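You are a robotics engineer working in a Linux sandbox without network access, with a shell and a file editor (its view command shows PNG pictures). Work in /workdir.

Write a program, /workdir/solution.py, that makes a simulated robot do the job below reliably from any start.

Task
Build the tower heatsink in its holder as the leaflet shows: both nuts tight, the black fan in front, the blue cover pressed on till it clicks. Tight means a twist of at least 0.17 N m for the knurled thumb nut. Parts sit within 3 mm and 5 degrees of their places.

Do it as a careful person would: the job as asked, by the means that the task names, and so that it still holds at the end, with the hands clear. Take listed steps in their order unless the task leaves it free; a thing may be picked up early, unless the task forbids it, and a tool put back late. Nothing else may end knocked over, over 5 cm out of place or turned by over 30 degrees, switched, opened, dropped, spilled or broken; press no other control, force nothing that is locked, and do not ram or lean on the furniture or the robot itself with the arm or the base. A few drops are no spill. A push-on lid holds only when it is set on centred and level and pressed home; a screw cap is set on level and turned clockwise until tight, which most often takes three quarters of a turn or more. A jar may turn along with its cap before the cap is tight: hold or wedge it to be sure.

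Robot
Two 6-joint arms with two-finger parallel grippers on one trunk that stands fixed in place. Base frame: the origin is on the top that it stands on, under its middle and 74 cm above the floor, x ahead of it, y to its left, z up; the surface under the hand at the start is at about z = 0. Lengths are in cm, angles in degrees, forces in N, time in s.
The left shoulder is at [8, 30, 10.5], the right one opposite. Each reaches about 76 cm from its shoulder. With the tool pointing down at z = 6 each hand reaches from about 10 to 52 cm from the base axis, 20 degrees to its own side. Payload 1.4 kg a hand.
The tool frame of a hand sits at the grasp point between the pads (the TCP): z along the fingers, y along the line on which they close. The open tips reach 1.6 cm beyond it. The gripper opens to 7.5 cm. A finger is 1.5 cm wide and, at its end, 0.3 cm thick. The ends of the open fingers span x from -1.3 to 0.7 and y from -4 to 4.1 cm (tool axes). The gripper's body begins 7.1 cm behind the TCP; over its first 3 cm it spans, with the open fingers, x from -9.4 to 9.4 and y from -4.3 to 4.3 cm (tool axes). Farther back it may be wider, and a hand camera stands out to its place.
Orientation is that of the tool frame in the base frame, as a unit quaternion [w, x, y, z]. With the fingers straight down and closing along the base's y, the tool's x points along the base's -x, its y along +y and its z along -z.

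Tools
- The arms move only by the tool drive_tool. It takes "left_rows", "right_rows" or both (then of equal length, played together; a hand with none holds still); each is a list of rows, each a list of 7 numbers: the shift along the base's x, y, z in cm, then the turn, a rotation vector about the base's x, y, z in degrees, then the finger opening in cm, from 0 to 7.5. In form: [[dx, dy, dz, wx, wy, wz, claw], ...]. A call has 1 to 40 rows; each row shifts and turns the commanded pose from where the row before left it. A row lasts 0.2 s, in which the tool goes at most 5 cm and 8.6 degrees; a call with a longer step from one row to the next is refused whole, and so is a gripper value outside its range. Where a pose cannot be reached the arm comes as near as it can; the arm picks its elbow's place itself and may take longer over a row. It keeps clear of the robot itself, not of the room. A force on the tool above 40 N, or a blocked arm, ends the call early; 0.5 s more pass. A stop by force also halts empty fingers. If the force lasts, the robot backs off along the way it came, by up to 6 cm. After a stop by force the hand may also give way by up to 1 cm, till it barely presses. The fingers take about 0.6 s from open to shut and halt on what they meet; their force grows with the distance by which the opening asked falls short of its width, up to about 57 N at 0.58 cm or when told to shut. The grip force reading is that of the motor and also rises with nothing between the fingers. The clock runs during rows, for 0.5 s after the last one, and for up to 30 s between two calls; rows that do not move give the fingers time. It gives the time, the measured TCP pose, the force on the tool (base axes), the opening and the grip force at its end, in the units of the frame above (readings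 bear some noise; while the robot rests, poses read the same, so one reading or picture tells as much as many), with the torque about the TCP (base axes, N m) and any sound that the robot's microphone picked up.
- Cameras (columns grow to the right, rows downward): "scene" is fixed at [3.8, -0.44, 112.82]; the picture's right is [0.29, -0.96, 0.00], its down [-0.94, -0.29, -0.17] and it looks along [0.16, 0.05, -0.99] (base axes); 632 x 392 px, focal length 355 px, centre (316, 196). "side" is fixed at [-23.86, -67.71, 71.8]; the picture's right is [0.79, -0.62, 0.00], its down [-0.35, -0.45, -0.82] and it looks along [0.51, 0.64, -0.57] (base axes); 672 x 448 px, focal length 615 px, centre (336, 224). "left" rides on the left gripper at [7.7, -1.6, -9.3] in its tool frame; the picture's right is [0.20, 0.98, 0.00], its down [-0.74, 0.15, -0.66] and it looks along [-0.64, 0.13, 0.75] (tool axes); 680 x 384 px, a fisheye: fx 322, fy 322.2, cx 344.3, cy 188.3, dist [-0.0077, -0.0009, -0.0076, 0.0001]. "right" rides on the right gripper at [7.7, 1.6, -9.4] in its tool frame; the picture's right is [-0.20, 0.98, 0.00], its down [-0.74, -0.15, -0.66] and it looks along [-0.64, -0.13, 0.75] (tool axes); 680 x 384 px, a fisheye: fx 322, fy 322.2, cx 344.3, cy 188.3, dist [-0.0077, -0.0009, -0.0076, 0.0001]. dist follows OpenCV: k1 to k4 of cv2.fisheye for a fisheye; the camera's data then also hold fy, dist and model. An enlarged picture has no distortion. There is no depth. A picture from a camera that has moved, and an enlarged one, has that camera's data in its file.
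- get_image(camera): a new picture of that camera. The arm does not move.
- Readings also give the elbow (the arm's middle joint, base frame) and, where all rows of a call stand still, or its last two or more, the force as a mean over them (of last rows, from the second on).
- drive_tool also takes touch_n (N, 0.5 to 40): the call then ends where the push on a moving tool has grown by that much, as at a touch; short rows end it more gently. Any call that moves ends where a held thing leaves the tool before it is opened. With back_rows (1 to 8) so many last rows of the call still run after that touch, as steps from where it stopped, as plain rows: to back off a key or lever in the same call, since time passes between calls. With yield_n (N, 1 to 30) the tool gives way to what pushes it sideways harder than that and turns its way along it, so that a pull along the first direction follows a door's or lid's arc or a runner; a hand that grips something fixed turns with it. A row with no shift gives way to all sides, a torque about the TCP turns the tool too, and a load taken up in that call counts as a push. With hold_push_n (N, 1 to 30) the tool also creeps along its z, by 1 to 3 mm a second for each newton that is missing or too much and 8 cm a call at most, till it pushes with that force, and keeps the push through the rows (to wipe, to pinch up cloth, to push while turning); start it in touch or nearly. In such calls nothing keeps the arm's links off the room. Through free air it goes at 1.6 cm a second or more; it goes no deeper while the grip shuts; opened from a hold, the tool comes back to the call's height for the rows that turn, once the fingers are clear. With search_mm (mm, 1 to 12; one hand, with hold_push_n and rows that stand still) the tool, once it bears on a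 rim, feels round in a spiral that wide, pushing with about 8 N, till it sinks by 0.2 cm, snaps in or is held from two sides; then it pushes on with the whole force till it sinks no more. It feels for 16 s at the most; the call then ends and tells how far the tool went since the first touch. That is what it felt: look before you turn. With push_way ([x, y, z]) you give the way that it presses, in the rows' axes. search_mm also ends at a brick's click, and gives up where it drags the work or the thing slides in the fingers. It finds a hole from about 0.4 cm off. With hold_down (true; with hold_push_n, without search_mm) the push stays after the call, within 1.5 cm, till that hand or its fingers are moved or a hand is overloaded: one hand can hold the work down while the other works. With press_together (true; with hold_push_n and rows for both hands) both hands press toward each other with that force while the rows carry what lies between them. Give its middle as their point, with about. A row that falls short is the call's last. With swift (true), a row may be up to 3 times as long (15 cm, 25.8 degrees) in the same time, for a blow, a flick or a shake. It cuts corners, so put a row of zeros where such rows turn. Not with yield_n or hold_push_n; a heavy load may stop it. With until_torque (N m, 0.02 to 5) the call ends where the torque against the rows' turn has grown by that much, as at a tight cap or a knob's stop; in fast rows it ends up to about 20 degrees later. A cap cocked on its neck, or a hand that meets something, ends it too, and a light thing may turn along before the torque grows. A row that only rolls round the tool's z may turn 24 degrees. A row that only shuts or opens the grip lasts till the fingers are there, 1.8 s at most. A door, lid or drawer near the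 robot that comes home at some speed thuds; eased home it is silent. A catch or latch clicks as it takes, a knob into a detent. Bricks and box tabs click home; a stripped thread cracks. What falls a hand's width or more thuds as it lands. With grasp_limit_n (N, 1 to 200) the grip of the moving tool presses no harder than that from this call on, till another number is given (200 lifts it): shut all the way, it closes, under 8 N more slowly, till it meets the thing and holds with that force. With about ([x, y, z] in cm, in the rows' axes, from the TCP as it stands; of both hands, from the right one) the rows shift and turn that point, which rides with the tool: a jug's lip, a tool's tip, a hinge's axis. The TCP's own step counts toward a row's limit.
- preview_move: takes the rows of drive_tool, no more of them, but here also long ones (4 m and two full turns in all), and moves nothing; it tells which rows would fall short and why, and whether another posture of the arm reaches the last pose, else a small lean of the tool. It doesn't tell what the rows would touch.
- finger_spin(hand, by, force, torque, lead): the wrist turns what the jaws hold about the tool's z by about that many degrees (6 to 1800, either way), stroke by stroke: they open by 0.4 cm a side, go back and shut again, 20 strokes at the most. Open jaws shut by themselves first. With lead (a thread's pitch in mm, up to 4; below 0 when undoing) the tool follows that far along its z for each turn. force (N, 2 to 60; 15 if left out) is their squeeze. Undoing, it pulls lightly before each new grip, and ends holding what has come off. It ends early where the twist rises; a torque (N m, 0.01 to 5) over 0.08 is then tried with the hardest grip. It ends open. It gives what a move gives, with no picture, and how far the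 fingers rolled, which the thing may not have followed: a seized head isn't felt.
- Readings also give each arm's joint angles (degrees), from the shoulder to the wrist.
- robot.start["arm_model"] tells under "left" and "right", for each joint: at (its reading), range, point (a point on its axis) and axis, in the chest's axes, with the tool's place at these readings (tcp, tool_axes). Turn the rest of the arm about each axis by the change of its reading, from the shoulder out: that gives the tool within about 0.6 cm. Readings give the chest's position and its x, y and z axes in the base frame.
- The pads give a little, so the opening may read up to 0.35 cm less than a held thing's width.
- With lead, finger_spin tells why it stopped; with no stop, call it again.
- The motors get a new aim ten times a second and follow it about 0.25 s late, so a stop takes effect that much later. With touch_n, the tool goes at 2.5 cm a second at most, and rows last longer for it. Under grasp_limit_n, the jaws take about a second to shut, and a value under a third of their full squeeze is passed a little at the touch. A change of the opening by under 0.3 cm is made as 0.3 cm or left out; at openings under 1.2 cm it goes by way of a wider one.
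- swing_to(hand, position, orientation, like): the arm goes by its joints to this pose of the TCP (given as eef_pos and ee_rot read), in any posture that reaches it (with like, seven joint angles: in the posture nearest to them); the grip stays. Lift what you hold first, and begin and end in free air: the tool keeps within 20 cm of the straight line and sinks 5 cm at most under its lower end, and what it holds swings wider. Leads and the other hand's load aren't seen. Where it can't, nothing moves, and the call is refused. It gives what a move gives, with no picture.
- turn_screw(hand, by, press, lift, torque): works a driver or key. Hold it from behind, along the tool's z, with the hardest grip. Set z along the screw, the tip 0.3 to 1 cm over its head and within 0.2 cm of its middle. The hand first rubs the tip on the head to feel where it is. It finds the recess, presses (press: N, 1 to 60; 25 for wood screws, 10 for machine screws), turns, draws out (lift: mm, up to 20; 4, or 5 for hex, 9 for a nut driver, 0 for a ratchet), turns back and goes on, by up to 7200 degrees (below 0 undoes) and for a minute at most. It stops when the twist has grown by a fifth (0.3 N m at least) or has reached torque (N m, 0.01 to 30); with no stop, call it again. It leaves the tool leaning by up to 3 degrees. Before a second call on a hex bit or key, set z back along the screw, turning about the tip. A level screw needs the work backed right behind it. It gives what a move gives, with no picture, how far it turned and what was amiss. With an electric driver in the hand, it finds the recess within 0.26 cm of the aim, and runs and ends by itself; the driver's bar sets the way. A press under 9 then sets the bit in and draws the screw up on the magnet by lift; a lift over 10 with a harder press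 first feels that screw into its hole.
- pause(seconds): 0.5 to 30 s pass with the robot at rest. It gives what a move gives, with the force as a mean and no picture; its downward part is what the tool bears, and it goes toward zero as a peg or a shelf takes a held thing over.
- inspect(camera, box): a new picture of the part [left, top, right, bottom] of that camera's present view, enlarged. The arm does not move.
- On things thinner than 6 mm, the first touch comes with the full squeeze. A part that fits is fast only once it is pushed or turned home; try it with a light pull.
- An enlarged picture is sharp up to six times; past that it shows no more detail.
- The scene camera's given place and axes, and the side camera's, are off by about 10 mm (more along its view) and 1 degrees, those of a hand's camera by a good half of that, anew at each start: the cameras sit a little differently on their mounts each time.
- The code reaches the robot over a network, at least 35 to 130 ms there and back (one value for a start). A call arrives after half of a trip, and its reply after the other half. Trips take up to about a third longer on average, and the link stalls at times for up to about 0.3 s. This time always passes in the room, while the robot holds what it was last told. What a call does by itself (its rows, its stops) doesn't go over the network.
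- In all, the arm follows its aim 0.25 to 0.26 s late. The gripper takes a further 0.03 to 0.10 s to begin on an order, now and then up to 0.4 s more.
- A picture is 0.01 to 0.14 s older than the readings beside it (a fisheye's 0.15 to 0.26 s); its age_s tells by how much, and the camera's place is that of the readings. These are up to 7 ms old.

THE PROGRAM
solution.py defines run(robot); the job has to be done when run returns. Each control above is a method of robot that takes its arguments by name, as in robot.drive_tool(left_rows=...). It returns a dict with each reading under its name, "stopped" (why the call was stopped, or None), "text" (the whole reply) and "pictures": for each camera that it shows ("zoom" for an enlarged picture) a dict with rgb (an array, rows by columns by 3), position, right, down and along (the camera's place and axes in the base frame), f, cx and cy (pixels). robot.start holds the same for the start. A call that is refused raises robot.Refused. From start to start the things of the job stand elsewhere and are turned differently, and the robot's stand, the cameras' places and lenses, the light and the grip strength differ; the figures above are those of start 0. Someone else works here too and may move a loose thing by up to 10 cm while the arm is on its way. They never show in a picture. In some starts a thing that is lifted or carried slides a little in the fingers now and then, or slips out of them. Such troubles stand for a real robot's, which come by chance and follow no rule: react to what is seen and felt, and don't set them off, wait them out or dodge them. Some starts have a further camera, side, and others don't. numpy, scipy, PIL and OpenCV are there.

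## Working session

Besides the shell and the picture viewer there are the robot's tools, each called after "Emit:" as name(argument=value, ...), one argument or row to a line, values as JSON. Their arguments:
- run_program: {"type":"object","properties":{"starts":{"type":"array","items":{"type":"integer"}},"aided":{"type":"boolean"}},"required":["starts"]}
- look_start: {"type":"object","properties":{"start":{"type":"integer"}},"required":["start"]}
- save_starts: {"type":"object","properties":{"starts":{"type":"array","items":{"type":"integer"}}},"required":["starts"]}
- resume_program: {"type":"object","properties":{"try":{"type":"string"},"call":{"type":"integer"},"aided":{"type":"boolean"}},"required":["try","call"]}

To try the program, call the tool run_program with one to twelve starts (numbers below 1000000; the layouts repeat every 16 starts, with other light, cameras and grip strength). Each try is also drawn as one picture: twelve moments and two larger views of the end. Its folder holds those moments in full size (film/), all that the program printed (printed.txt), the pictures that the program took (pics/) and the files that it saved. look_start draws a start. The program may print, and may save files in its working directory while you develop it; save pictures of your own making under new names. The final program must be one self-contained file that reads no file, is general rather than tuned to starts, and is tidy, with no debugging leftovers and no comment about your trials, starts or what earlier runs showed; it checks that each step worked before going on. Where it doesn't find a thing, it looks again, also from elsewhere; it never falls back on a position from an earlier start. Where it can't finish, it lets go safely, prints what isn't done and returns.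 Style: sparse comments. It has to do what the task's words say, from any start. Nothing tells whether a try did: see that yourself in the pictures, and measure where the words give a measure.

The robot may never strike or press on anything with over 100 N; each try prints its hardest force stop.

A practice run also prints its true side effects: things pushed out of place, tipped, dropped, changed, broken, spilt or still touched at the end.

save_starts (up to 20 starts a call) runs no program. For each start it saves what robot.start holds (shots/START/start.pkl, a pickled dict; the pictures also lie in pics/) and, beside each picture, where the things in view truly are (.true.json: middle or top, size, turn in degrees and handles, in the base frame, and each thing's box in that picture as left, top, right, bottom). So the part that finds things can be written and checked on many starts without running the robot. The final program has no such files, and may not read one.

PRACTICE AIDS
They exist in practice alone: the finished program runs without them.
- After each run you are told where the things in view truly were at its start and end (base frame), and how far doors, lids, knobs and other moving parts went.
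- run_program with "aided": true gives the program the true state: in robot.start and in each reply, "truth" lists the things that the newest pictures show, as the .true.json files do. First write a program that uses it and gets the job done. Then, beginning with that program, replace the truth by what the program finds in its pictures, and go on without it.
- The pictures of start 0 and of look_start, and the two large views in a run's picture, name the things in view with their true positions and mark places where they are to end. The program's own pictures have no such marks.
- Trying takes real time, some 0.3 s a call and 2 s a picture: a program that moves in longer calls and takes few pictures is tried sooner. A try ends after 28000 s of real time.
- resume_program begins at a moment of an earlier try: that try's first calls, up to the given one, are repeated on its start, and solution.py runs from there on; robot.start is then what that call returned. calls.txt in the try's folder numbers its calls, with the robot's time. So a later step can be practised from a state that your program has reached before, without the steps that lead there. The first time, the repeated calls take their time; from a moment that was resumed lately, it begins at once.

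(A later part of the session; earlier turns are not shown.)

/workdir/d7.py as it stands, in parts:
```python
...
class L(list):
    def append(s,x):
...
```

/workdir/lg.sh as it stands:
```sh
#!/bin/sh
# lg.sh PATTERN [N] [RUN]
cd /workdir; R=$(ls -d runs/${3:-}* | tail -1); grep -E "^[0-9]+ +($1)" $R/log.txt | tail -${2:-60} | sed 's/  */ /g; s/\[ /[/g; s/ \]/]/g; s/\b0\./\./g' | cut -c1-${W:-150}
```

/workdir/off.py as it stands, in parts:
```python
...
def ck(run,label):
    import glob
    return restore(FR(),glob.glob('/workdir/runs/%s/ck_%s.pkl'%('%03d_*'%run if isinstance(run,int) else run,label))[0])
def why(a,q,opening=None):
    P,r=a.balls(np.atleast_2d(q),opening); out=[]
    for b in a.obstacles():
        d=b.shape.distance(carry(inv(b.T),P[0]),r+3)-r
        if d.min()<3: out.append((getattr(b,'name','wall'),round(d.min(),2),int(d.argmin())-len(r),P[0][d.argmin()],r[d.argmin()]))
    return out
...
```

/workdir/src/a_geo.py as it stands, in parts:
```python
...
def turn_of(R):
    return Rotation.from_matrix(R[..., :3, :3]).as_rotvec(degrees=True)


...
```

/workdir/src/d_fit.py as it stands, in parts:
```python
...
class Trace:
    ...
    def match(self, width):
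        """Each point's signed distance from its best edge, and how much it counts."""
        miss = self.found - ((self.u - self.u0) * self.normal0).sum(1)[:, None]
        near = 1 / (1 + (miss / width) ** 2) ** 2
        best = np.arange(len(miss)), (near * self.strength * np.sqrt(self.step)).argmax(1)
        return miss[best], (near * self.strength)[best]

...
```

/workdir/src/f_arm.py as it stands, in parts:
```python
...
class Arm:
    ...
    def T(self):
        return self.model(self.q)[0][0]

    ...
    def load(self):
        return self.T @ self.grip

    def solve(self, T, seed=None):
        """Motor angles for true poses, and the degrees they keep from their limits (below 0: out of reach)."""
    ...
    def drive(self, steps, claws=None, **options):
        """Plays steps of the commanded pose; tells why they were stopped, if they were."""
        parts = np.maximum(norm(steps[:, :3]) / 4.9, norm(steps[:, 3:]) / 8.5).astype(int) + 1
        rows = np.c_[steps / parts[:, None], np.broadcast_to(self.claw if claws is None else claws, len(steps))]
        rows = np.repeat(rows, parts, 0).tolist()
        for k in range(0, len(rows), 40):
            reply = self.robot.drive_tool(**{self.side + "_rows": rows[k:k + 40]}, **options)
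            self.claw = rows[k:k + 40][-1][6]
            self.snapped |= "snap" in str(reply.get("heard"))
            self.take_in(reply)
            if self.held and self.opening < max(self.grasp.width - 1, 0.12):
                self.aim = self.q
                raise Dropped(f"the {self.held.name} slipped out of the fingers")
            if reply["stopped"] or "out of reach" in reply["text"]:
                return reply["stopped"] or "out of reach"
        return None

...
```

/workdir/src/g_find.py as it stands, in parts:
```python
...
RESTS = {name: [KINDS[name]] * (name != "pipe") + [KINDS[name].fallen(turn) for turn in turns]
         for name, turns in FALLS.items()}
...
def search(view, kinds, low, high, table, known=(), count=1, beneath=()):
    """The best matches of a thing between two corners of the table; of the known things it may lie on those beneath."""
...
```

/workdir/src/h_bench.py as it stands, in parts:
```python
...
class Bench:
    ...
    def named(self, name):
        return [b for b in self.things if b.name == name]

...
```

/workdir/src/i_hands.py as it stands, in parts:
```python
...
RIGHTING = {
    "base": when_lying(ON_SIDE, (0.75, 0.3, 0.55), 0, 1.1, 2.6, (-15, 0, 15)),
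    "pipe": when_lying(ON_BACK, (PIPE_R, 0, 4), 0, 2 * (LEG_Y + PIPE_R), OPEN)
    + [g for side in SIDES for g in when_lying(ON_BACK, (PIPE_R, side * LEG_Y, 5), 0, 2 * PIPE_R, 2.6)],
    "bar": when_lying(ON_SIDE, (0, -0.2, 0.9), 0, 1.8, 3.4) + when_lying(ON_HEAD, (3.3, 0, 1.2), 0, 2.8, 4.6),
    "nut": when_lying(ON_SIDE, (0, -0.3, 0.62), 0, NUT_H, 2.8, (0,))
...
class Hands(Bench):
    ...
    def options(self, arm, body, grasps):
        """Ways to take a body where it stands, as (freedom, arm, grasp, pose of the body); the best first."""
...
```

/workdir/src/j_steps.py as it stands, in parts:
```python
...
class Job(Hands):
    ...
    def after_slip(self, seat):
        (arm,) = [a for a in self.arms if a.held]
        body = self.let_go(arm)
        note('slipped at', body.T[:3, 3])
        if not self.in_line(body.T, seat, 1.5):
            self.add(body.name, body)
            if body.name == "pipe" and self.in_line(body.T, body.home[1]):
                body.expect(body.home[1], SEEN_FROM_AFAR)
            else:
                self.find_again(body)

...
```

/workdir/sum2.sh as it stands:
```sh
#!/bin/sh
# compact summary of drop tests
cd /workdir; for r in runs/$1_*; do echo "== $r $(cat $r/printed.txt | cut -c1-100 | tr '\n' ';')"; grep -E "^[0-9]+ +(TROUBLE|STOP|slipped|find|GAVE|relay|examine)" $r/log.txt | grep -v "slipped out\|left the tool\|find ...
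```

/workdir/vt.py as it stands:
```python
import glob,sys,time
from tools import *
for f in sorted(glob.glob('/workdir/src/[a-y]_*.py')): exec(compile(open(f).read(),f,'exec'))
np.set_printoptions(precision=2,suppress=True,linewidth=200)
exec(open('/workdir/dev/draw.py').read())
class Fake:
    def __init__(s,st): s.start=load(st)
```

Emit:
run_program(
  starts=[49,1,51,6],
  aided=true,
)

```text
start 49: the program ran to its end; ended at 487 s after 236 calls; force stops 0; side effects: none; picture: runs/059_start49/film.png
truly, at the start (base frame, cm): copper base block middle [63.6, 23.6, 1.6], turned 107.0 degrees; looped heat pipe middle [40.6, 18.5, 7.0], turned -90.0 degrees; looped heat pipe middle [44.4, 18.5, 7.0], turned -90.0 degrees; looped heat pipe middle [48.4, 18.5, 7.0], turned -90.0 degrees; clamp bar middle [18.1, 24.9, 0.9], turned -64.0 degrees; fin pack middle [21.7, -39.8, 1.0], turned 157.0 degrees; fin pack middle [18.3, -12.4, 1.0], turned -103.0 degrees; fin pack middle [36.0, -27.8, 1.0], turned 15.0 degrees; fin pack middle [35.6, -38.9, 1.0], turned -93.0 degrees; slide-on fan middle [46.7, -20.6, 4.2], turned 85.0 degrees; slide-on fan middle [52.4, -40.2, 4.2], turned 27.0 degrees; knurled thumb nut middle [24.2, 5.3, 0.7], turned -26.0 degrees; knurled thumb nut middle [22.8, -1.6, 0.7], turned -96.0 degrees; top cover middle [45.5, 6.0, 0.7], turned -72.0 degrees; carton middle [48.0, 43.5, 4.5], turned 0.0 degrees; tower heatsink leaflet middle [60.6, -9.4, 13.3], turned -91.0 degrees
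truly, at the end (base frame, cm): copper base block middle [37.0, -10.5, 2.4], turned 90.0 degrees; looped heat pipe middle [38.6, -10.5, 7.6], turned -90.0 degrees; looped heat pipe middle [37.0, -10.7, 7.6], turned -90.0 degrees; looped heat pipe middle [35.6, -10.5, 7.6], turned -90.0 degrees; clamp bar middle [34.7, -2.3, 1.4], turned -98.0 degrees; fin pack middle [21.7, -39.8, 1.0], turned 157.0 degrees; fin pack middle [18.3, -12.4, 1.0], turned -103.0 degrees; fin pack middle [36.0, -27.8, 1.0], turned 15.0 degrees; fin pack middle [35.6, -38.9, 1.0], turned -93.0 degrees; slide-on fan middle [46.7, -20.6, 4.2], turned 85.0 degrees; slide-on fan middle [52.4, -40.2, 4.2], turned 27.0 degrees; knurled thumb nut middle [24.2, 5.3, 0.7], turned -26.0 degrees; knurled thumb nut middle [22.8, -1.6, 0.7], turned -96.0 degrees; top cover middle [45.5, 6.0, 0.7], turned -72.0 degrees; carton middle [48.0, 43.5, 4.5], turned 0.0 degrees; tower heatsink leaflet middle [60.6, -9.4, 13.3], turned -91.0 degrees
FAILED the clamp bar no hand can take the bar

start 1: the program ran to its end; ended at 1595 s after 767 calls; force stops 0; side effects: none; picture: runs/059_start1/film.png
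truly, at the start (base frame, cm): copper base block middle [63.6, 23.6, 1.6], turned 107.0 degrees; looped heat pipe middle [40.6, 18.5, 7.0], turned -90.0 degrees; looped heat pipe middle [44.4, 18.5, 7.0], turned -90.0 degrees; looped heat pipe middle [48.4, 18.5, 7.0], turned -90.0 degrees; clamp bar middle [18.1, 24.9, 0.9], turned -64.0 degrees; fin pack middle [21.7, -39.8, 1.0], turned 157.0 degrees; fin pack middle [18.3, -12.4, 1.0], turned -103.0 degrees; fin pack middle [36.0, -27.8, 1.0], turned 15.0 degrees; fin pack middle [35.6, -38.9, 1.0], turned -93.0 degrees; slide-on fan middle [46.7, -20.6, 4.2], turned 85.0 degrees; slide-on fan middle [52.4, -40.2, 4.2], turned 27.0 degrees; knurled thumb nut middle [24.2, 5.3, 0.7], turned -26.0 degrees; knurled thumb nut middle [22.8, -1.6, 0.7], turned -96.0 degrees; top cover middle [45.5, 6.0, 0.7], turned -72.0 degrees; carton middle [48.0, 43.5, 4.5], turned 0.0 degrees; tower heatsink leaflet middle [60.6, -9.4, 13.3], turned -91.0 degrees
truly, at the end (base frame, cm): copper base block middle [37.0, -10.5, 2.4], turned 90.0 degrees; looped heat pipe middle [38.5, -10.5, 7.6], turned -90.0 degrees; looped heat pipe middle [37.0, -10.5, 7.6], turned -90.0 degrees; looped heat pipe middle [35.5, -10.5, 7.6], turned -90.0 degrees; clamp bar middle [37.1, -10.5, 3.1], turned 90.0 degrees; fin pack middle [37.0, -10.5, 11.8], turned 90.0 degrees; fin pack middle [37.0, -10.5, 7.8], turned -90.0 degrees; fin pack middle [37.0, -10.5, 5.8], turned 90.0 degrees; fin pack middle [37.0, -10.5, 9.8], turned 90.0 degrees; slide-on fan middle [33.6, -10.5, 8.9], turned -90.0 degrees; slide-on fan middle [40.3, -10.5, 8.9], turned 90.0 degrees; knurled thumb nut middle [41.2, -10.5, 4.1], turned -11.0 degrees;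 knurled thumb nut middle [32.8, -10.5, 4.1], turned -84.0 degrees; top cover middle [37.0, -10.5, 13.7], turned -90.0 degrees; tower heatsink leaflet middle [60.7, -9.4, 13.3], turned -91.0 degrees

start 51: the program ran to its end; ended at 1967 s after 910 calls; force stops 1, the hardest at 48 N; side effects: none; picture: runs/059_start51/film.png
truly, at the start (base frame, cm): copper base block middle [28.2, 19.4, 1.6], turned 58.0 degrees; looped heat pipe middle [40.6, 18.5, 7.0], turned -90.0 degrees; looped heat pipe middle [44.4, 18.5, 7.0], turned -90.0 degrees; looped heat pipe middle [48.4, 18.5, 7.0], turned -90.0 degrees; clamp bar middle [60.1, 26.3, 0.9], turned -110.0 degrees; fin pack middle [18.6, -14.3, 1.0], turned 95.0 degrees; fin pack middle [23.1, -40.1, 1.0], turned -98.0 degrees; fin pack middle [16.2, -1.3, 1.0], turned -49.0 degrees; fin pack middle [36.5, -43.7, 1.0], turned -40.0 degrees; slide-on fan middle [35.1, -26.2, 4.2], turned -116.0 degrees; slide-on fan middle [44.8, -31.8, 4.2], turned -128.0 degrees; knurled thumb nut middle [25.6, -1.1, 0.7], turned -63.0 degrees; knurled thumb nut middle [33.5, 6.2, 0.7], turned -114.0 degrees; top cover middle [45.5, 1.7, 0.7], turned -105.0 degrees; carton middle [48.0, 43.5, 4.5], turned 0.0 degrees; tower heatsink leaflet middle [62.2, -10.5, 13.3], turned -91.0 degrees
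truly, at the end (base frame, cm): copper base block middle [37.0, -10.5, 2.4], turned -90.0 degrees; looped heat pipe middle [38.5, -10.5, 7.6], turned -90.0 degrees; looped heat pipe middle [37.0, -10.5, 7.6], turned -90.0 degrees; looped heat pipe middle [35.5, -10.5, 7.6], turned -90.0 degrees; clamp bar middle [37.0, -10.5, 3.1], turned 90.0 degrees; fin pack middle [37.0, -10.6, 5.8], turned 90.0 degrees; fin pack middle [36.9, -10.6, 9.8], turned 90.0 degrees; fin pack middle [36.9, -10.6, 7.8], turned -90.0 degrees; fin pack middle [37.0, -10.6, 11.8], turned 90.0 degrees; slide-on fan middle [33.7, -10.6, 8.9], turned -90.0 degrees; slide-on fan middle [12.4, 3.4, 1.8], turned 69.0 degrees; knurled thumb nut middle [32.8, -10.5, 4.1], turned -26.0 degrees; knurled thumb nut middle [51.9, -12.9, 1.0], turned -84.0 degrees; top cover middle [37.0, -10.5, 13.7], turned -90.0 degrees; tower heatsink leaflet middle [62.2, -10.5, 13.3], turned -91.0 degrees
FAILED the back nut no hand can take the nut
FAILED the white fan no hand can take the white fan

start 6: the program ran to its end; ended at 2044 s after 945 calls; force stops 0; side effects: tw fan rear was dropped, not set down; tw fins0 was dropped, not set down; tw fins3 was dropped, not set down; picture: runs/059_start6/film.png
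truly, at the start (base frame, cm): copper base block middle [24.9, -4.5, 1.6], turned -156.0 degrees; looped heat pipe middle [40.6, 18.5, 7.0], turned -90.0 degrees; looped heat pipe middle [44.4, 18.5, 7.0], turned -90.0 degrees; looped heat pipe middle [48.4, 18.5, 7.0], turned -90.0 degrees; clamp bar middle [26.7, 15.5, 0.9], turned -97.0 degrees; fin pack middle [20.5, -32.8, 1.0], turned -55.0 degrees; fin pack middle [23.7, -46.7, 1.0], turned -26.0 degrees; fin pack middle [18.7, -16.4, 1.0], turned -144.0 degrees; fin pack middle [39.2, -41.4, 1.0], turned 161.0 degrees; slide-on fan middle [45.5, -24.5, 4.2], turned -117.0 degrees; slide-on fan middle [53.4, -37.2, 4.2], turned 88.0 degrees; knurled thumb nut middle [23.9, 4.3, 0.7], turned -84.0 degrees; knurled thumb nut middle [36.3, 7.2, 0.7], turned -71.0 degrees; top cover middle [47.9, -1.2, 0.7], turned -81.0 degrees; carton middle [48.0, 43.5, 4.5], turned 0.0 degrees; tower heatsink leaflet middle [63.0, -8.1, 13.3], turned -90.0 degrees
truly, at the end (base frame, cm): copper base block middle [37.0, -10.5, 2.4], turned 90.0 degrees; looped heat pipe middle [38.5, -10.5, 7.6], turned -90.0 degrees; looped heat pipe middle [37.0, -10.5, 7.6], turned -90.0 degrees; looped heat pipe middle [35.5, -10.5, 7.6], turned -90.0 degrees; clamp bar middle [37.0, -10.5, 3.1], turned 90.0 degrees; fin pack middle [37.0, -10.5, 7.8], turned 90.0 degrees; fin pack middle [37.0, -10.5, 11.8], turned 90.0 degrees; fin pack middle [37.0, -10.5, 5.8], turned -90.0 degrees; fin pack middle [37.0, -10.5, 9.8], turned -90.0 degrees; slide-on fan middle [33.6, -10.5, 8.9], turned -90.0 degrees; slide-on fan middle [40.3, -10.6, 8.9], turned 90.0 degrees; knurled thumb nut middle [41.2, -10.5, 4.1], turned -87.0 degrees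; knurled thumb nut middle [32.8, -10.5, 4.1], turned -63.0 degrees; top cover middle [53.2, -4.6, 2.3], turned 90.0 degrees; carton middle [48.0, -59.5, 4.5], turned 0.0 degrees
FAILED the cover no hand can take the cover
```

```bash
cd /workdir; ./sum2.sh 059 | cut -c1-700; for r in 059_start1 059_start49; do W=150 ./lg.sh "relay base|width .* 0.49|grip base" 6 $r; done
```

```text
== runs/059_start1 
42 relay base left .73 0;178 relay bar left 1 0
 191 DROP bar;20 11 6;f0.51 27 1;207 examine bar;f0.84 20 11;=0:.74;221 relay bar left 1 0;302 relay black fan right .53 0;314 relay black fan right .30 0;326 relay black fan right .28 0
 356 DROP nut;27 1 6;f0.87 26 3 ;=0:.90;492 relay pack right .92 0
 547 DROP white fan;39 -20 16;f0.72 41 -22;=1:.73;563 relay white fan right 1 1;=1:.71;584 relay white fan right .44 0;=0:.73;687 relay cover left 1 0
 717 DROP cover;22 .97 3;f0.81 22 .78;=0:.80;
== runs/059_start49 FAILED the clamp bar no hand can take the bar;
42 relay base left .73 0;173 relay bar left .86 0
 200 DROP bar;31 -1 17;f0.50 7 -69;=2:.46;f0.66 33 -.45;=2:.65;f0.57 37 19 ;=2:.58;236 TROUBLE no hand can take the bar;236 GAVE UP the clamp bar no hand can take the bar;
== runs/059_start51 FAILED the back nut no hand can take the nut;FAILED the white fan no hand can take the white fan;
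165 relay bar left 1 0;172 relay bar left .95 0
 284 DROP nut;45 -15 12;f0.52 30 -10;=1:.44;f0.71 51 -14;=1:.52;f0.52 30 -10;=1:.43;f0.67 51 -13;=1:.50;343 TROUBLE no hand can take the nut;343 GAVE UP the back nut no hand can take the nut
 381 DROP pack;24 -6 9;f0.84 23 -5;=0:.89
 471 DROP pack;30 -42 13;f0.84 31 -42;=0:.87;512 relay white fan right .61 0
 523 DROP white fan;20 -11 10;f0.71 21 -7;=1:.72;539 relay white fan left 1 0;=0:.72;18 .89 11;f0.78 10 1;=2:.73;592 relay white fan left .38 0;598 TROUBLE the left arm is held up;598 relay white fan left .23 0;601 TROUBLE the left arm is held up;601 relay white fan left .14 0;605 STOP left hand: the force on the tool passed its limit a;615 TROUBLE no hand can take the white fan;624 TROUBLE no hand can take the white fan;633 TROUBLE no hand can take the white fan;642 TROUBLE no hand can take the white fan;642 GAVE UP the white fan no hand can take the white fan;33 -27 10 ;f0.63 32 -26 ;=1:.63;675 relay black fan left .63 0;=0:.61;25 -11 10 ;f0.63 18 -12;=1:.63;731 relay black fan left .70 0;
 861 DROP cover;27 4 3;f0.79 27 4;=0:.83;
== runs/059_start6 FAILED the cover no hand can take the cover;

 230 DROP nut;35 1 10;f0.52 30 -11;=1:.42;f0.90 36 3;=0:.90
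 323 DROP nut;46 -14 11;f0.50 31 -11;=1:.45;f0.72 53 -15 ;=0:.78;353 relay nut right .24 0;421 relay pack left 1 0
 434 DROP pack;23 -10 3;f0.54 37 -15;=1:.28;f0.82 22 -12 ;=0:.86
 513 DROP pack;31 -22 12;f0.69 31 -22;=0:.82
 569 DROP pack;33 -40 13;f0.86 34 -39;=0:.87
 631 DROP pack;25 -48 14;f0.84 25 -49;=0:.85;684 relay white fan right .19 0
 696 DROP white fan;44 -39 18 ;f0.74 48 -39;=1:.76;720 relay white fan right 1 1;=1:.70;743 relay white fan right .44 0;=0:.80
 820 DROP black fan;30 -23 9;f0.60 26 -21;=1:.62;f0.62 26 -21;=1:.61;851 relay black fan right .34 0;=0:.60
 920 DROP cover;40 -7 16;f0.53 52 -6;=3:.68;944 TROUBLE no hand can take the cover;944 GAVE UP the cover no hand can take the cover;
42 relay base left .73 0 [14. 3.82 .] [. . .] True 300 30
52 width .37 .49
54 grip base .53 [-.02 -.01 .02 .21 .27 -.66] .54 [-.04 -.01 .03 .47 -.08 -.9]
71 grip base .59 [.04 -. .03 .05 -.27 .05] .59 [.03 -. .03 .13 -.48 .1]
74 grip base .61 [.05 .01 . -.03 -.28 -.03] .61 [.04 .01 . -.03 -.39 -.03]
80 grip base .67 [.05 .01 .01 .02 -.02 .] .67 [.05 .01 .01 .04 .11 .01]
42 relay base left .73 0 [31.73 7.09 .] [. . .] True 300 30
51 width .36 .49
53 grip base .53 [-.08 -.01 -.02 .08 .16 -.14] .53 [-.09 -.02 -.01 .19 .03 -.2]
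70 grip base .54 [.09 .01 -.02 .22 -.22 -.17] .54 [.09 . -.03 .43 -.37 -.07]
74 grip base .56 [.09 .02 -.05 .24 -.48 -.22] .56 [.09 .02 -.05 .29 -.58 -.2]
80 grip base .62 [.1 .01 -.05 .25 -.14 -.23] .63 [.12 .02 -.06 .48 .21 -.08]
```

```bash
cd /workdir; for r in runs/059*; do python3 - $r <<'EOF'
import sys,re
L=[l.rstrip() for l in open(sys.argv[1]+'/log.txt') if re.match(r'\d+ (fine|chosen|examine)',l)]
cur=[]
for l in L:
    w=l.split()
    if w[1]=='examine': name=' '.join(x for x in w[2:] if ':' not in x); cur=[]
    elif w[1]=='fine': cur.append((int(w[2]),float(w[3]),float(w[4])))
    else:
        best={}
        for k,s,f in cur: best.setdefault(k,[]).append((s,f))
        t=re.search(r'tilt (\S+)',l)
        print(w[0],name,'->',w[2],'tilt',t and t.group(1),{k:' '.join('%d/%d'%(100*s,100*f) for s,f in sorted(set(v),key=lambda x:-sum(x))[:4]) for k,v in best.items()})
EOF
done
```

```text
221 bar -> 0 tilt 0 {0: '73/62 74/50', 2: '69/46'}
380 nut -> 0 tilt 0 {0: '90/61 85/61'}
563 white fan -> 1 tilt 90 {1: '73/66 69/67 70/63 66/65'}
584 white fan -> 1 tilt 90 {1: '69/65 67/60 71/55 69/51'}
606 white fan -> 0 tilt 0 {0: '71/57 73/50', 3: '68/55 70/42'}
741 cover -> 0 tilt 0 {0: '80/59 79/55', 3: '76/48 75/46'}
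216 bar -> 2 tilt 15 {2: '46/28 41/28'}
230 bar -> 2 tilt 15 {0: '57/23', 2: '64/66 61/66 65/30'}
236 bar -> 2 tilt 15 {2: '57/21 48/28 51/23'}
300 nut -> 1 tilt 0 {1: '44/20 40/22'}
314 nut -> 1 tilt 47 {0: '45/19', 1: '52/22 51/21 50/19 47/21'}
320 nut -> 1 tilt 0 {1: '41/33 43/21 36/24 40/18', 2: '35/16 34/16'}
332 nut -> 1 tilt 47 {0: '44/17', 1: '50/22 48/23 48/22 46/24'}
405 pack -> 0 tilt 0 {0: '89/88 85/89'}
487 pack -> 0 tilt 0 {0: '87/86 84/88'}
539 white fan -> 1 tilt 90 {1: '68/61 66/63 72/54 70/55'}
563 white fan -> 0 tilt 0 {0: '69/56 72/51', 3: '65/54 69/43'}
592 white fan -> 2 tilt 90 {2: '70/70 67/73 73/59 72/59'}
675 black fan -> 1 tilt 90 {1: '63/45 57/49 62/43 57/46'}
703 black fan -> 0 tilt 0 {0: '61/41 56/41', 3: '54/39 51/39 53/34'}
731 black fan -> 1 tilt 90 {1: '63/44 59/47 60/42 56/45'}
757 black fan -> 0 tilt 0 {0: '59/44 56/44', 3: '54/42 54/36'}
885 cover -> 0 tilt 0 {0: '83/53 80/52', 3: '77/46 80/41'}
246 nut -> 1 tilt 0 {1: '42/24 37/25 33/14'}
260 nut -> 0 tilt 0 {0: '90/64 87/63'}
339 nut -> 1 tilt 0 {1: '44/28 42/30 45/24 41/22', 2: '35/18'}
353 nut -> 0 tilt 24 {0: '78/60'}
464 pack -> 0 tilt 0 {0: '86/87 82/88'}
529 pack -> 0 tilt 6 {0: '82/86'}
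593 pack -> 0 tilt 0 {0: '87/87 84/88'}
655 pack -> 0 tilt 0 {0: '85/89 82/89'}
720 white fan -> 1 tilt 90 {1: '72/68 71/66 76/56 75/56'}
743 white fan -> 1 tilt 90 {1: '67/69 70/57 62/61 65/53'}
767 white fan -> 0 tilt 0 {0: '77/57 80/53', 3: '73/56 75/45'}
837 black fan -> 1 tilt 90 {1: '62/54 57/56 57/49 54/51'}
851 black fan -> 1 tilt 90 {1: '61/54 56/55 57/50 53/51'}
874 black fan -> 0 tilt 0 {0: '60/47 56/48', 3: '55/45 56/39'}
944 cover -> 3 tilt 52 {0: '60/28', 3: '68/41 64/41 65/21'}
```

```bash
cd /workdir; python3 - <<'EOF'
import cv2,numpy as np
fs=['059_start49/dbg/0230','059_start51/dbg/0314','059_start51/dbg/0592','059_start6/dbg/0944']
rows=[]
for f in fs:
    i=cv2.imread('runs/'+f+'_examine.jpg'); print(i.shape)
    w=1900; i=cv2.resize(i,None,fx=1400/i.shape[1],fy=1400/i.shape[1],interpolation=cv2.INTER_AREA); rows.append(i)
cv2.imwrite('v/a.png',np.vstack(rows))
EOF
ls runs/059_start51/ck* runs/059_start6/ck* | tr '\n' ' ' | sed 's/runs\///g'
```

```text
(680, 2720, 3)
(680, 2720, 3)
(680, 2720, 3)
(680, 2720, 3)
059_start51/ck_held1.pkl 059_start51/ck_held10.pkl 059_start51/ck_held11.pkl 059_start51/ck_held12.pkl 059_start51/ck_held2.pkl 059_start51/ck_held3.pkl 059_start51/ck_held4.pkl 059_start51/ck_held5.pkl 059_start51/ck_held6.pkl 059_start51/ck_held7.pkl 059_start51/ck_held8.pkl 059_start51/ck_held9.pkl 059_start51/ck_step00.pkl 059_start51/ck_step01.pkl 059_start51/ck_step02.pkl 059_start51/ck_step03.pkl 059_start51/ck_step04.pkl 059_start51/ck_step05.pkl 059_start51/ck_step06.pkl 059_start51/ck_step07.pkl 059_start51/ck_step08.pkl 059_start51/ck_step09.pkl 059_start51/ck_step10.pkl 059_start51/ck_step11.pkl 059_start51/ck_step12.pkl 059_start51/ck_step13.pkl 059_start51/ck_step14.pkl 059_start6/ck_held1.pkl 059_start6/ck_held10.pkl 059_start6/ck_held11.pkl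 059_start6/ck_held12.pkl 059_start6/ck_held13.pkl 059_start6/ck_held14.pkl 059_start6/ck_held2.pkl 059_start6/ck_held3.pkl 059_start6/ck_held4.pkl 059_start6/ck_held5.pkl 059_start6/ck_held6.pkl 059_start6/ck_held7.pkl 059_start6/ck_held8.pkl 059_start6/ck_held9.pkl 059_start6/ck_step00.pkl 059_start6/ck_step01.pkl 059_start6/ck_step02.pkl 059_start6/ck_step03.pkl 059_start6/ck_step04.pkl 059_start6/ck_step05.pkl 059_start6/ck_step06.pkl 059_start6/ck_step07.pkl 059_start6/ck_step08.pkl 059_start6/ck_step09.pkl 059_start6/ck_step10.pkl 059_start6/ck_step11.pkl 059_start6/ck_step12.pkl 059_start6/ck_step13.pkl 059_start6/ck_step14.pkl 
```

View /workdir/v/a.png

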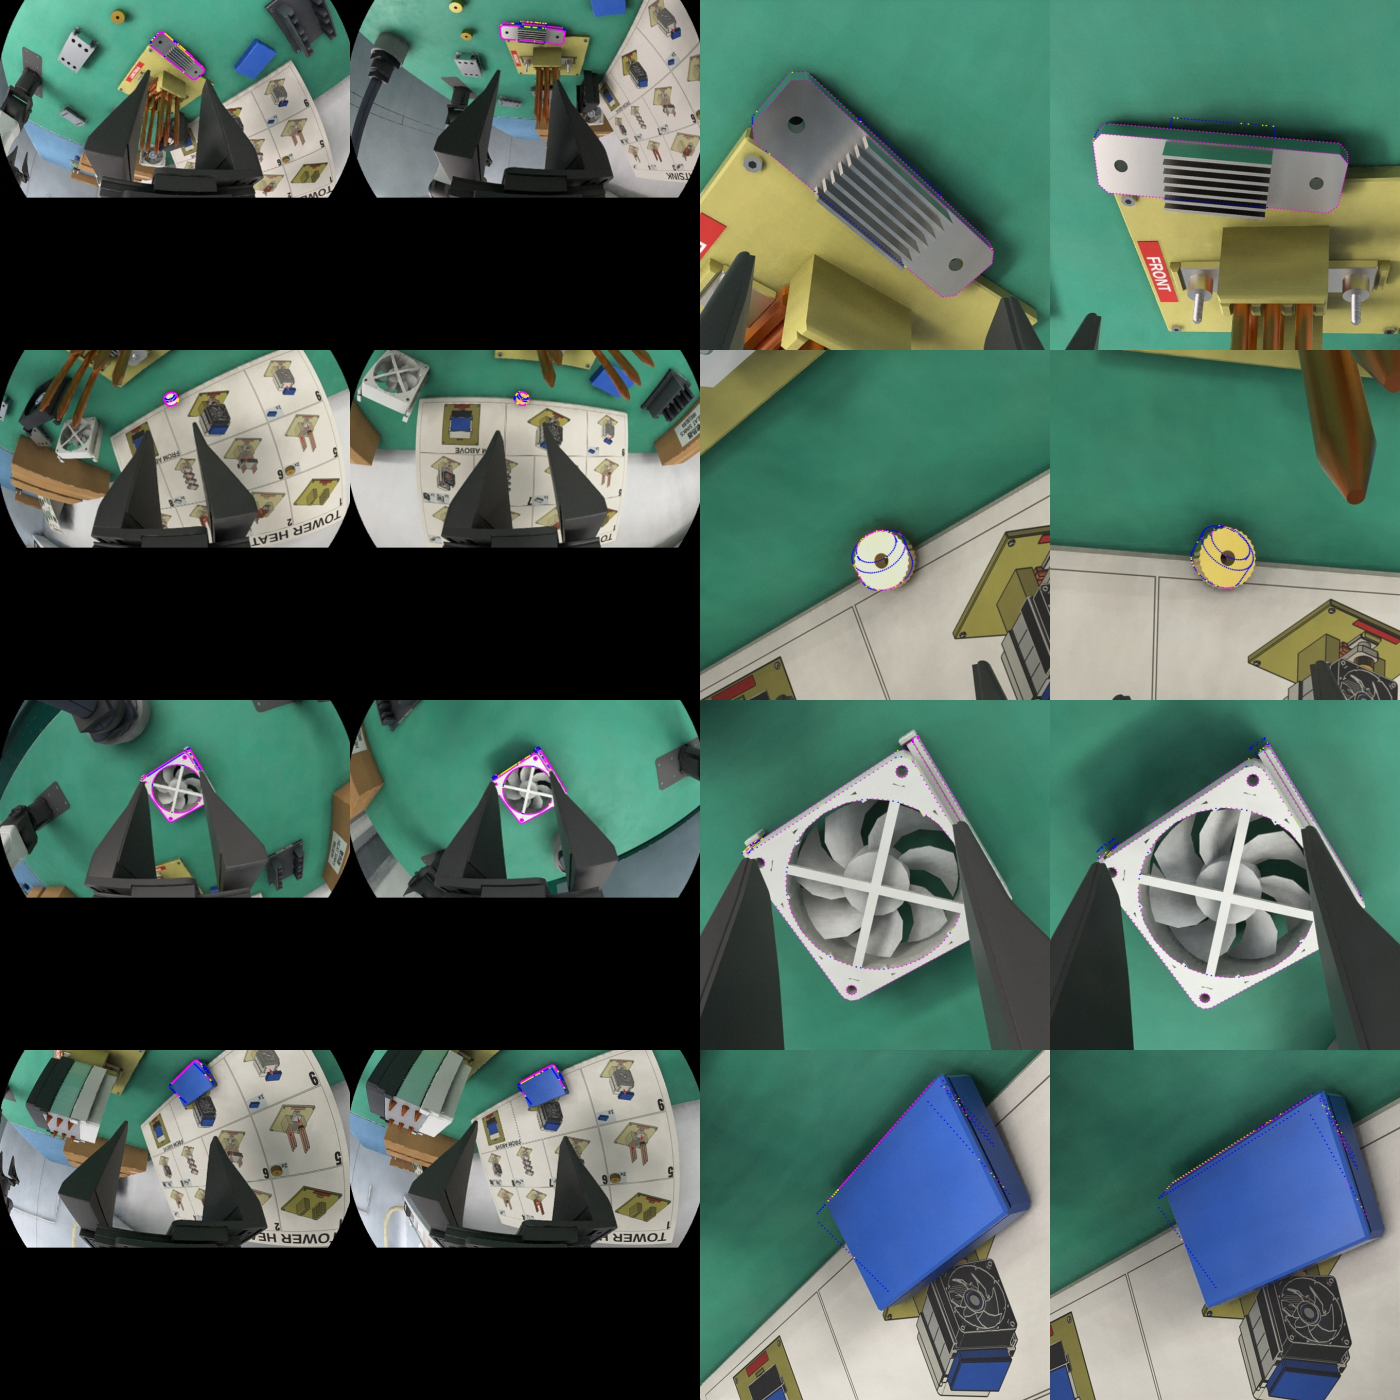

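```bash
cd /workdir; for r in runs/*; do [ -f $r/log.txt ] || continue; grep -q "test drop" $r/log.txt && continue; grep -E "slipped (out|at)" $r/log.txt | sed 's/TROUBLE the//; s/slipped out of the fingers//; s/slipped at//' | tr '\n' ' ' | sed "s|^|$(basename $r) |; s/  */ /g"; grep -q "slipped" $r/log.txt && echo; done | cut -c1-200; ls runs | grep -c "^0\(4[5-9]\|5[3458]\)"; grep -n "def make_leaflet" -A16 src/c_parts.py; grep -n "def make_cover" -A10 src/c_parts.py;  grep -n "def make_fan" -A22 src/c_parts.py
```

```text
024_start3 389 the pack 
030_start3 511 the white fan 
034_start3 631 the cover 
037_start2 152 pipe 154 [26.63 -7.92 3.1 ] 
037_start4 138 pipe 140 [37.73 -9.79 2.78] 
040_start3 641 white fan 643 [18.85 2.78 11.77] 
040_start4 599 pack 601 [19.32 -5.87 10.65] 642 pack 644 [ 31.11 -34.95 15.88] 
040_start7 433 pack 435 [ 23.7 -15.89 9.55] 
041_start8 239 nut 241 [41.81 -0.85 3.12] 
042_start15 659 white fan 661 [ 36.54 -37.35 6.88] 
042_start4 698 pack 700 [ 31.38 -34.51 16.1 ] 870 cover 872 [31.4 3.46 5.57] 
044_start17 610 pack 612 [ 26.47 -33.52 5.56] 685 white fan 687 [ 46.07 -37.27 9.17] 812 black fan 814 [17.06 1.78 3.06] 
044_start18 563 pack 565 [ 9.72 -15.76 3.03] 710 black fan 712 [ 30.25 -25.65 3.49] 
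044_start22 491 pack 493 [ 19.51 -16.2 3.31] 553 pack 555 [ 19.75 -16.11 3.55] 
044_start23 600 white fan 602 [16.74 0.56 2.64] 635 white fan 637 [20.84 2.03 4.78] 
046_start20 623 white fan 625 [14.28 0.18 3.28] 
046_start22 497 pack 499 [ 26.13 -25.24 7.29] 
048_start32 539 pack 541 [ 46.92 -30.49 10.97] 
053_start34 218 nut 220 [25.66 -4.51 6.29] 
054_start34 632 black fan 634 [ 24.16 -21.15 6.07] 
055_start42 327 nut 329 [ 24.83 -14.34 15.78] 
055_start47 349 nut 351 [29.9 4.42 2.93] 
058_start48 657 white fan 659 [ 38.28 -34.49 18.01] 
058_start50 497 pack 499 [ 40.72 -25.26 15.66] 561 pack 563 [ 41.39 -21.98 9.53] 724 pack 726 [15.86 -7.02 2.92] 846 black fan 848 [ 22.15 -12.47 5.78] 
058_start51 366 nut 368 [30.5 -1.43 14.25] 
39
126:def make_leaflet():
127-    s = Shape(0.6)
128-    up, out = np.array([0.447, 0, 0.894]), np.array([-0.894, 0, 0.447])
129-    s.solid([(*out, 0), (*-out, 0.3), (*up, 29.7), (*-up, 0), (*Y, 21), (*-Y, 21)], 0)
130-    s.outline([-21 * Y, 21 * Y, 21 * Y + 29.7 * up, -21 * Y + 29.7 * up], out)
131-    return s.done()
132-
133-
134-def make_block(x, y, z):
135-    s = Shape(1.0)
136-    s.box(x, y, z)
137-    return s.done()
138-
139-
140-# Sections of a finger in tool axes: z, x of the flat and of the curved side, y of the inner and outer face.
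141-FINGER = np.array([(TIP, 0.62, -0.45, 0, 0.29), (1.1, 0.62, -0.76, 0, 0.36), (0.1, 0.63, -1.67, 0.01, 0.52),
142-                   (-1.4, 0.65, -3.0, 0.09, 0.78), (-2.9, 0.67, -4.29, 0.17, 1.39), (-4.4, 0.69, -5.83, 0.3, 2.0),
118:def make_cover():
119-    s = Shape(0.15)
120-    s.box((-2.4, 2.4), (-3.59, 3.59), (0, 1.08), corner=0.22)
121-    s.box((-2.3, 2.3), (-3.5, 3.5), (1.08, 1.165), weight=0)
122-    s.box((-2.39, 2.39), (-3.59, 3.59), (1.165, 1.4), (0.05, 0.05), corner=0.15)
123-    return s.done()
124-
125-
126-def make_leaflet():
127-    s = Shape(0.6)
128-    up, out = np.array([0.447, 0, 0.894]), np.array([-0.894, 0, 0.447])
102:def make_fan():
103-    s = Shape()
104-    bevels = [(0, i, j, 3.6 + 7.96 * (j > 0)) for i in SIDES for j in SIDES]
105-    faces = [(-1, 0, 0, 1.81), (1, 0, 0, 0.7), (0, -1, 0, 3.96), (0, 1, 0, 3.96), (0, 0, -1, 0), (0, 0, 1, 7.96)]
106-    s.solid(faces + bevels)
107-    for i, x in zip(SIDES, (-1.81, 0.7)):
108-        s.box((-0.15, 1.8), (i * 4.24, i * 4.48), (0, 8))
109-        s.box((-0.15, 0.7), (i * 3.96, i * 4.24), (0, 7.96), weight=0)
110-        s.box((0.7, 1.82), (i * 3.74, i * 4.45), (8, 8.25))
111-        s.box((1.26, 1.62), (i * 3.9, i * 4.24), (0.06, 8), weight=0.5)
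112-        s.circle((x, 0, 3.98), 3.675, i * X, weight=0.6)
113-        for y, z in itertools.product((-3.42, 3.42), repeat=2):
114-            s.circle((x, y, 3.98 + z), 0.225, i * X, weight=1.5)
115-    return s.done()
116-
117-
118-def make_cover():
119-    s = Shape(0.15)
120-    s.box((-2.4, 2.4), (-3.59, 3.59), (0, 1.08), corner=0.22)
121-    s.box((-2.3, 2.3), (-3.5, 3.5), (1.08, 1.165), weight=0)
122-    s.box((-2.39, 2.39), (-3.59, 3.59), (1.165, 1.4), (0.05, 0.05), corner=0.15)
123-    return s.done()
124-
```

```bash
cd /workdir; awk '/^59[2-9] |^60[0-9] |^61[0-5] /{p=1} /^616 /{p=0} p' runs/059_start51/moves.txt | grep -v "^# fine\|^# fix" | cut -c1-260 | head -40; W=150 ./lg.sh "." 5000 059_start51 | awk '$1>=563 && $1<=585' | grep -v " fine " | cut -c1-150
```

```text
593 drive t1330 r n37 d[ -12.31  -55.19    2.4    33.08  -20.19 -249.34] c4.40  -> p[  5.92 -53.28  18.13] F[-0.16 -0.45  0.56] M[0.02 0.04 0.01] o4.42 g0  
# goal -0.09
594 drive t1336 l n26 d[  12.97  -47.55   -9.38  -54.01    3.93 -148.44] c2.00  -> p[19.06  6.07  8.59] F[-0.79  0.07  0.32] M[-0.02 -0.01  0.  ] o1.97 g0  
595 drive t1338 l n3 d[-0.05 -0.08  0.08 -0.12  0.44 -0.18] c2.00  -> p[19.06  5.91  8.66] F[-1.11  0.74 -0.1 ] M[ 0.   -0.03 -0.01] o1.97 g0  
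596 drive t1340 l n11 d[ 2.04  0.12 -4.54 -0.16  0.1  -0.  ] c2.00  -> p[20.31  5.22  6.13] F[-1.54 -0.08  8.28] M[-0.07 -0.02 -0.01] o1.90 g0  
597 drive t1341 l n2 d[0. 0. 0. 0. 0. 0.] c2.00  -> p[20.31  5.22  6.13] F[-1.28  0.13  7.94] M[-0.08  0.02  0.02] o1.90 g0  
598 drive t1343 l n4 d[ 0.63  0.73 -1.73 -0.27 -4.69 -2.93] c2.00  -> p[20.16  5.44  5.97] F[-0.8   0.1  14.66] M[-0.17  0.02  0.01] o1.85 g0  
# TROUBLE the left arm is held up
# relay white fan left 0.23 0 [22.18  0.55  0.  ] [ 0.  0. 90.] False 270 30
# goal -0.13
599 drive t1345 l n8 d[ 0.84  0.59 -1.77 -0.46 -5.65 -3.09] c2.00  -> p[20.12  5.59  5.82] F[ 1.83 -2.73 21.41] M[-0.25  0.03  0.01] o1.78 g0  
600 drive t1346 l n2 d[0. 0. 0. 0. 0. 0.] c2.00  -> p[20.12  5.59  5.82] F[ 1.44 -2.82 20.77] M[-0.28  0.03  0.01] o1.79 g0  
601 drive t1348 l n4 d[ 0.8   0.4  -1.46  0.59 -4.28 -2.63] c2.00  -> p[19.98  5.51  5.68] F[ 2.14  0.88 28.06] M[-0.41 -0.04  0.06] o1.74 g0  
# TROUBLE the left arm is held up
# relay white fan left 0.14 0 [22.18  0.55  0.  ] [ 0.  0. 90.] False 270 30
# goal -0.11
602 drive t1350 l n8 d[ 1.02  0.52 -1.48  0.52 -4.72 -2.46] c2.00  -> p[19.89  5.62  5.51] F[ 3.87 -2.24 34.98] M[-0.45 -0.03  0.06] o1.67 g0  
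603 drive t1351 l n2 d[0. 0. 0. 0. 0. 0.] c2.00  -> p[19.89  5.62  5.51] F[ 3.83 -2.05 34.99] M[-0.47 -0.02  0.07] o1.68 g0  
604 drive t1353 l n4 d[ 1.01  0.37 -1.18  0.44 -4.19 -2.38] c2.00  -> p[19.88  5.63  5.28] F[ 2.53 -1.32 37.74] M[-0.55  0.09  0.11] o1.65 g0  
605 drive t1354 l n2 d[0. 0. 0. 0. 0. 0.] c4.40  -> p[19.3   5.09  7.2 ] F[ 2.31 -2.15 38.82] M[ 0.02 -0.07  0.03] o4.28 g0 stopped in row 1 (left hand): the force on the tool passed its limit at 48 N (the readings are from after the stop); the commanded pose 
# study white fan 0.31 0.57 [  6.31   0.23  -0.    -0.    -0.   152.43] 0.55 [ -1.14   3.07  -0.    -0.     0.   -27.63]
# TROUBLE no hand can take the white fan
# TROUBLE no hand can take the white fan
# TROUBLE no hand can take the white fan
# TROUBLE no hand can take the white fan
# GAVE UP the white fan no hand can take the white fan
643 drive t1369 l n38 d[-15.01  47.43  13.92  55.3    7.95 149.63] c4.40  -> p[ 4.71 52.82 19.76] F[-0.5  -0.17 -0.47] M[-0.05 -0.02 -0.02] o4.42 g0  
644 drive t1370 l n2 d[0. 0. 0. 0. 0. 0.] c4.40  -> p[ 4.71 52.83 19.77] F[-0.12 -0.06 -0.76] M[-0.04  0.01  0.02] o4.42 g0  
# CHECKPOINT step12 t=1370 real=1461 cpu=499 rss=373
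645 drive t1371 l n3 d[0. 0. 0. 0. 0. 0.] c4.40  -> p[ 4.71 52.83 19.77] F[ 0.34 -0.18 -0.81] M[-0.03  0.    0.04] o4.42 g0  
646 drive t1372 l n2 d[0. 0. 0. 0. 0. 0.] c4.40  -> p[ 4.71 52.83 19.78] F[ 0.25  0.02 -0.38] M[ 0.   -0.06  0.01] o4.42 g0  
# goal 3.00
647 drive t1378 r n24 d[ 24.53  21.46  -3.28   6.66 -38.47 151.57] c4.40  -> p[ 30.6  -32.07  14.8 ] F[ 0.26 -0.16  0.82] M[-0.01  0.04 -0.01] o4.42 g0  
648 drive t1379 r n2 d[0. 0. 0. 0. 0. 0.] c4.40  -> p[ 30.6  -32.07  14.79] F[0.28 0.07 0.34] M[ 0.01  0.05 -0.04] o4.42 g0  
# study black fan 0.67 0.67 [-0.13 -0.21 -0.   -0.   -0.   -0.4 ]
# goal 2.04
650 drive t1382 r n5 d[ 3.98  5.78 -3.52 -0.04 -0.63 -0.49] c4.40  -> p[ 34.45 -25.96  11.35] F[0.19 0.24 0.38] M[0.02 0.01 0.  ] o4.42 g0  
651 drive t1384 r n3 d[ 0.03 -0.15 -0.02  0.02  0.14  0.09] c4.40  -> p[ 34.45 -26.13  11.25] F[-0.29  0.98 -0.16] M[-0.01 -0.03  0.02] o4.42 g0  
# study black fan 0.63 0.63 [-0.11 -0.19 -0.   -0.   -0.   -0.66]
653 drive t1387 r n3 d[-0.1  -0.17  0.01 -0.01 -0.03 -0.6 ] c4.40  -> p[ 34.44 -26.39  11.24] F[0.94 0.06 0.07] M[ 0.   -0.01  0.01] o4.42 g0  
563 examine white fan 0:.72 0:.69 3:.69 3:.65 3:.43 3:.40 3:.39 0:.36
563 chosen 0 [.29 -.71 179.83] TRUE [-13.7 15.9 4.2] yaw 90.0 tilt 0 | mine [-13.65 15.91 4.12] 90.0 .5
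564 goal 3.00
567 study white fan .75 .75 [-.21 -.11 . -. -. .38]
567 goal 2.04
570 study white fan .75 .75 [.1 -.03 -. -. . -.04]
573 grasp miss [.08 -.01 -.1 -.21 -.02 .06]
574 width 2.44 2.51
576 grip white fan .63 [.04 -. .01 .17 .12 -.14] .65 [.2 . .01 .21 1.2 .09]
576 CHECKPOINT held11 t=1269 real=1366 cpu=458 rss=373
576 goal 1.28
576 rrt 3 2.20
577 STOP stopped in row 6 (right hand): the held thing left the tool; the commanded pose is now the measured one
577 TROUBLE the white fan slipped out of the fingers
579 slipped at [18.38 .89 11.84]
```

```bash
cd /workdir; W=190 ./lg.sh "chosen|relay" 5000 059_start51 | awk '$1>=585 && $1<=645'; ls runs/059_start51/pics | awk -F_ '$1>=598 && $1<=612' | grep png | tr '\n' ' '; cat > /tmp/e.py <<'EOF'
exec(open('/workdir/off.py').read())
j=ck('059_start51','step12'); a=j.left
for b in j.things: print(b.name,b.T[:3,3],turn_of(b.T))
d=pickle.load(open('/workdir/runs/059_start51/dbg/0592_examine.pkl','rb')); b=j.named('white fan')[0]; b.T=d['bodies'][0][1]; b.kind=RESTS['white fan'][2]; b.tried=[]; print(b.T)
for o in j.options(a,b,RIGHTING['white fan'])[:4]:
    g=o[2]; T=o[3]@g.before; q,room=a.solve(T); print(round(o[0],2),g.yaw,g.pitch,g.opening,T[:3,3],T[:3,2],T[:3,1],q[0],room,[w[:4] for w in why(a,q[0],2.0)])
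EOF
python3 /tmp/e.py
```

```text
592 chosen 2 [-5.01 90.18 5.11] TRUE [-22.4 13.7 1.8] yaw 97.0 tilt 90 | mine [-22.24 13.88 1.96] -83.3 90.3
592 relay white fan left .38 0 [22.18 .55 .] [. . 90.] False 270 30
598 relay white fan left .23 0 [22.18 .55 .] [. . 90.] False 270 30
601 relay white fan left .14 0 [22.18 .55 .] [. . 90.] False 270 30
602_left.png 608_left.png 610_left.png 611_zoom.png leaflet [ 52.7  -11.52   0.  ] [-0.   -0.   -1.26]
carton [48.02 42.25 -0.  ] [ 0.    0.   -0.03]
carton [ 47.87 -60.79  -0.  ] [ 0.   -0.   -0.03]
rack [44.49 17.31  0.  ] [ 0.   -0.   -0.45]
cover [45.39  0.46 -0.  ] [ -0.    -0.   164.92]
black fan [ 34.97 -27.34   0.  ] [ -0.     0.   -26.03]
leaflet [ 51.06 -14.01   0.99] [77.26 55.05 55.05]
white fan [16.84  1.79  1.98] [-115.89   22.    115.36]
[[-0.   -0.11  0.99 10.65]
 [ 0.    0.99  0.11  1.75]
 [-1.    0.   -0.    1.98]
 [ 0.    0.    0.    1.  ]]
0.39 270 30 4.4 [20.14  4.31  3.24] [-0.7  -0.51 -0.5 ] [ 0.4   0.3  -0.87] [ 32.94  38.4   97.61  79.76  35.26 -39.86] [8.24] [('white fan', np.float64(-0.09), -374, array([18.28,  3.71,  3.67])), ('wall', np.float64(1.93), -210, array([19.94,  3.61,  1.43])), ('wall', np.float64(-0.2), -1, array([12.87, 23.22, 20.8 ]))]
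```

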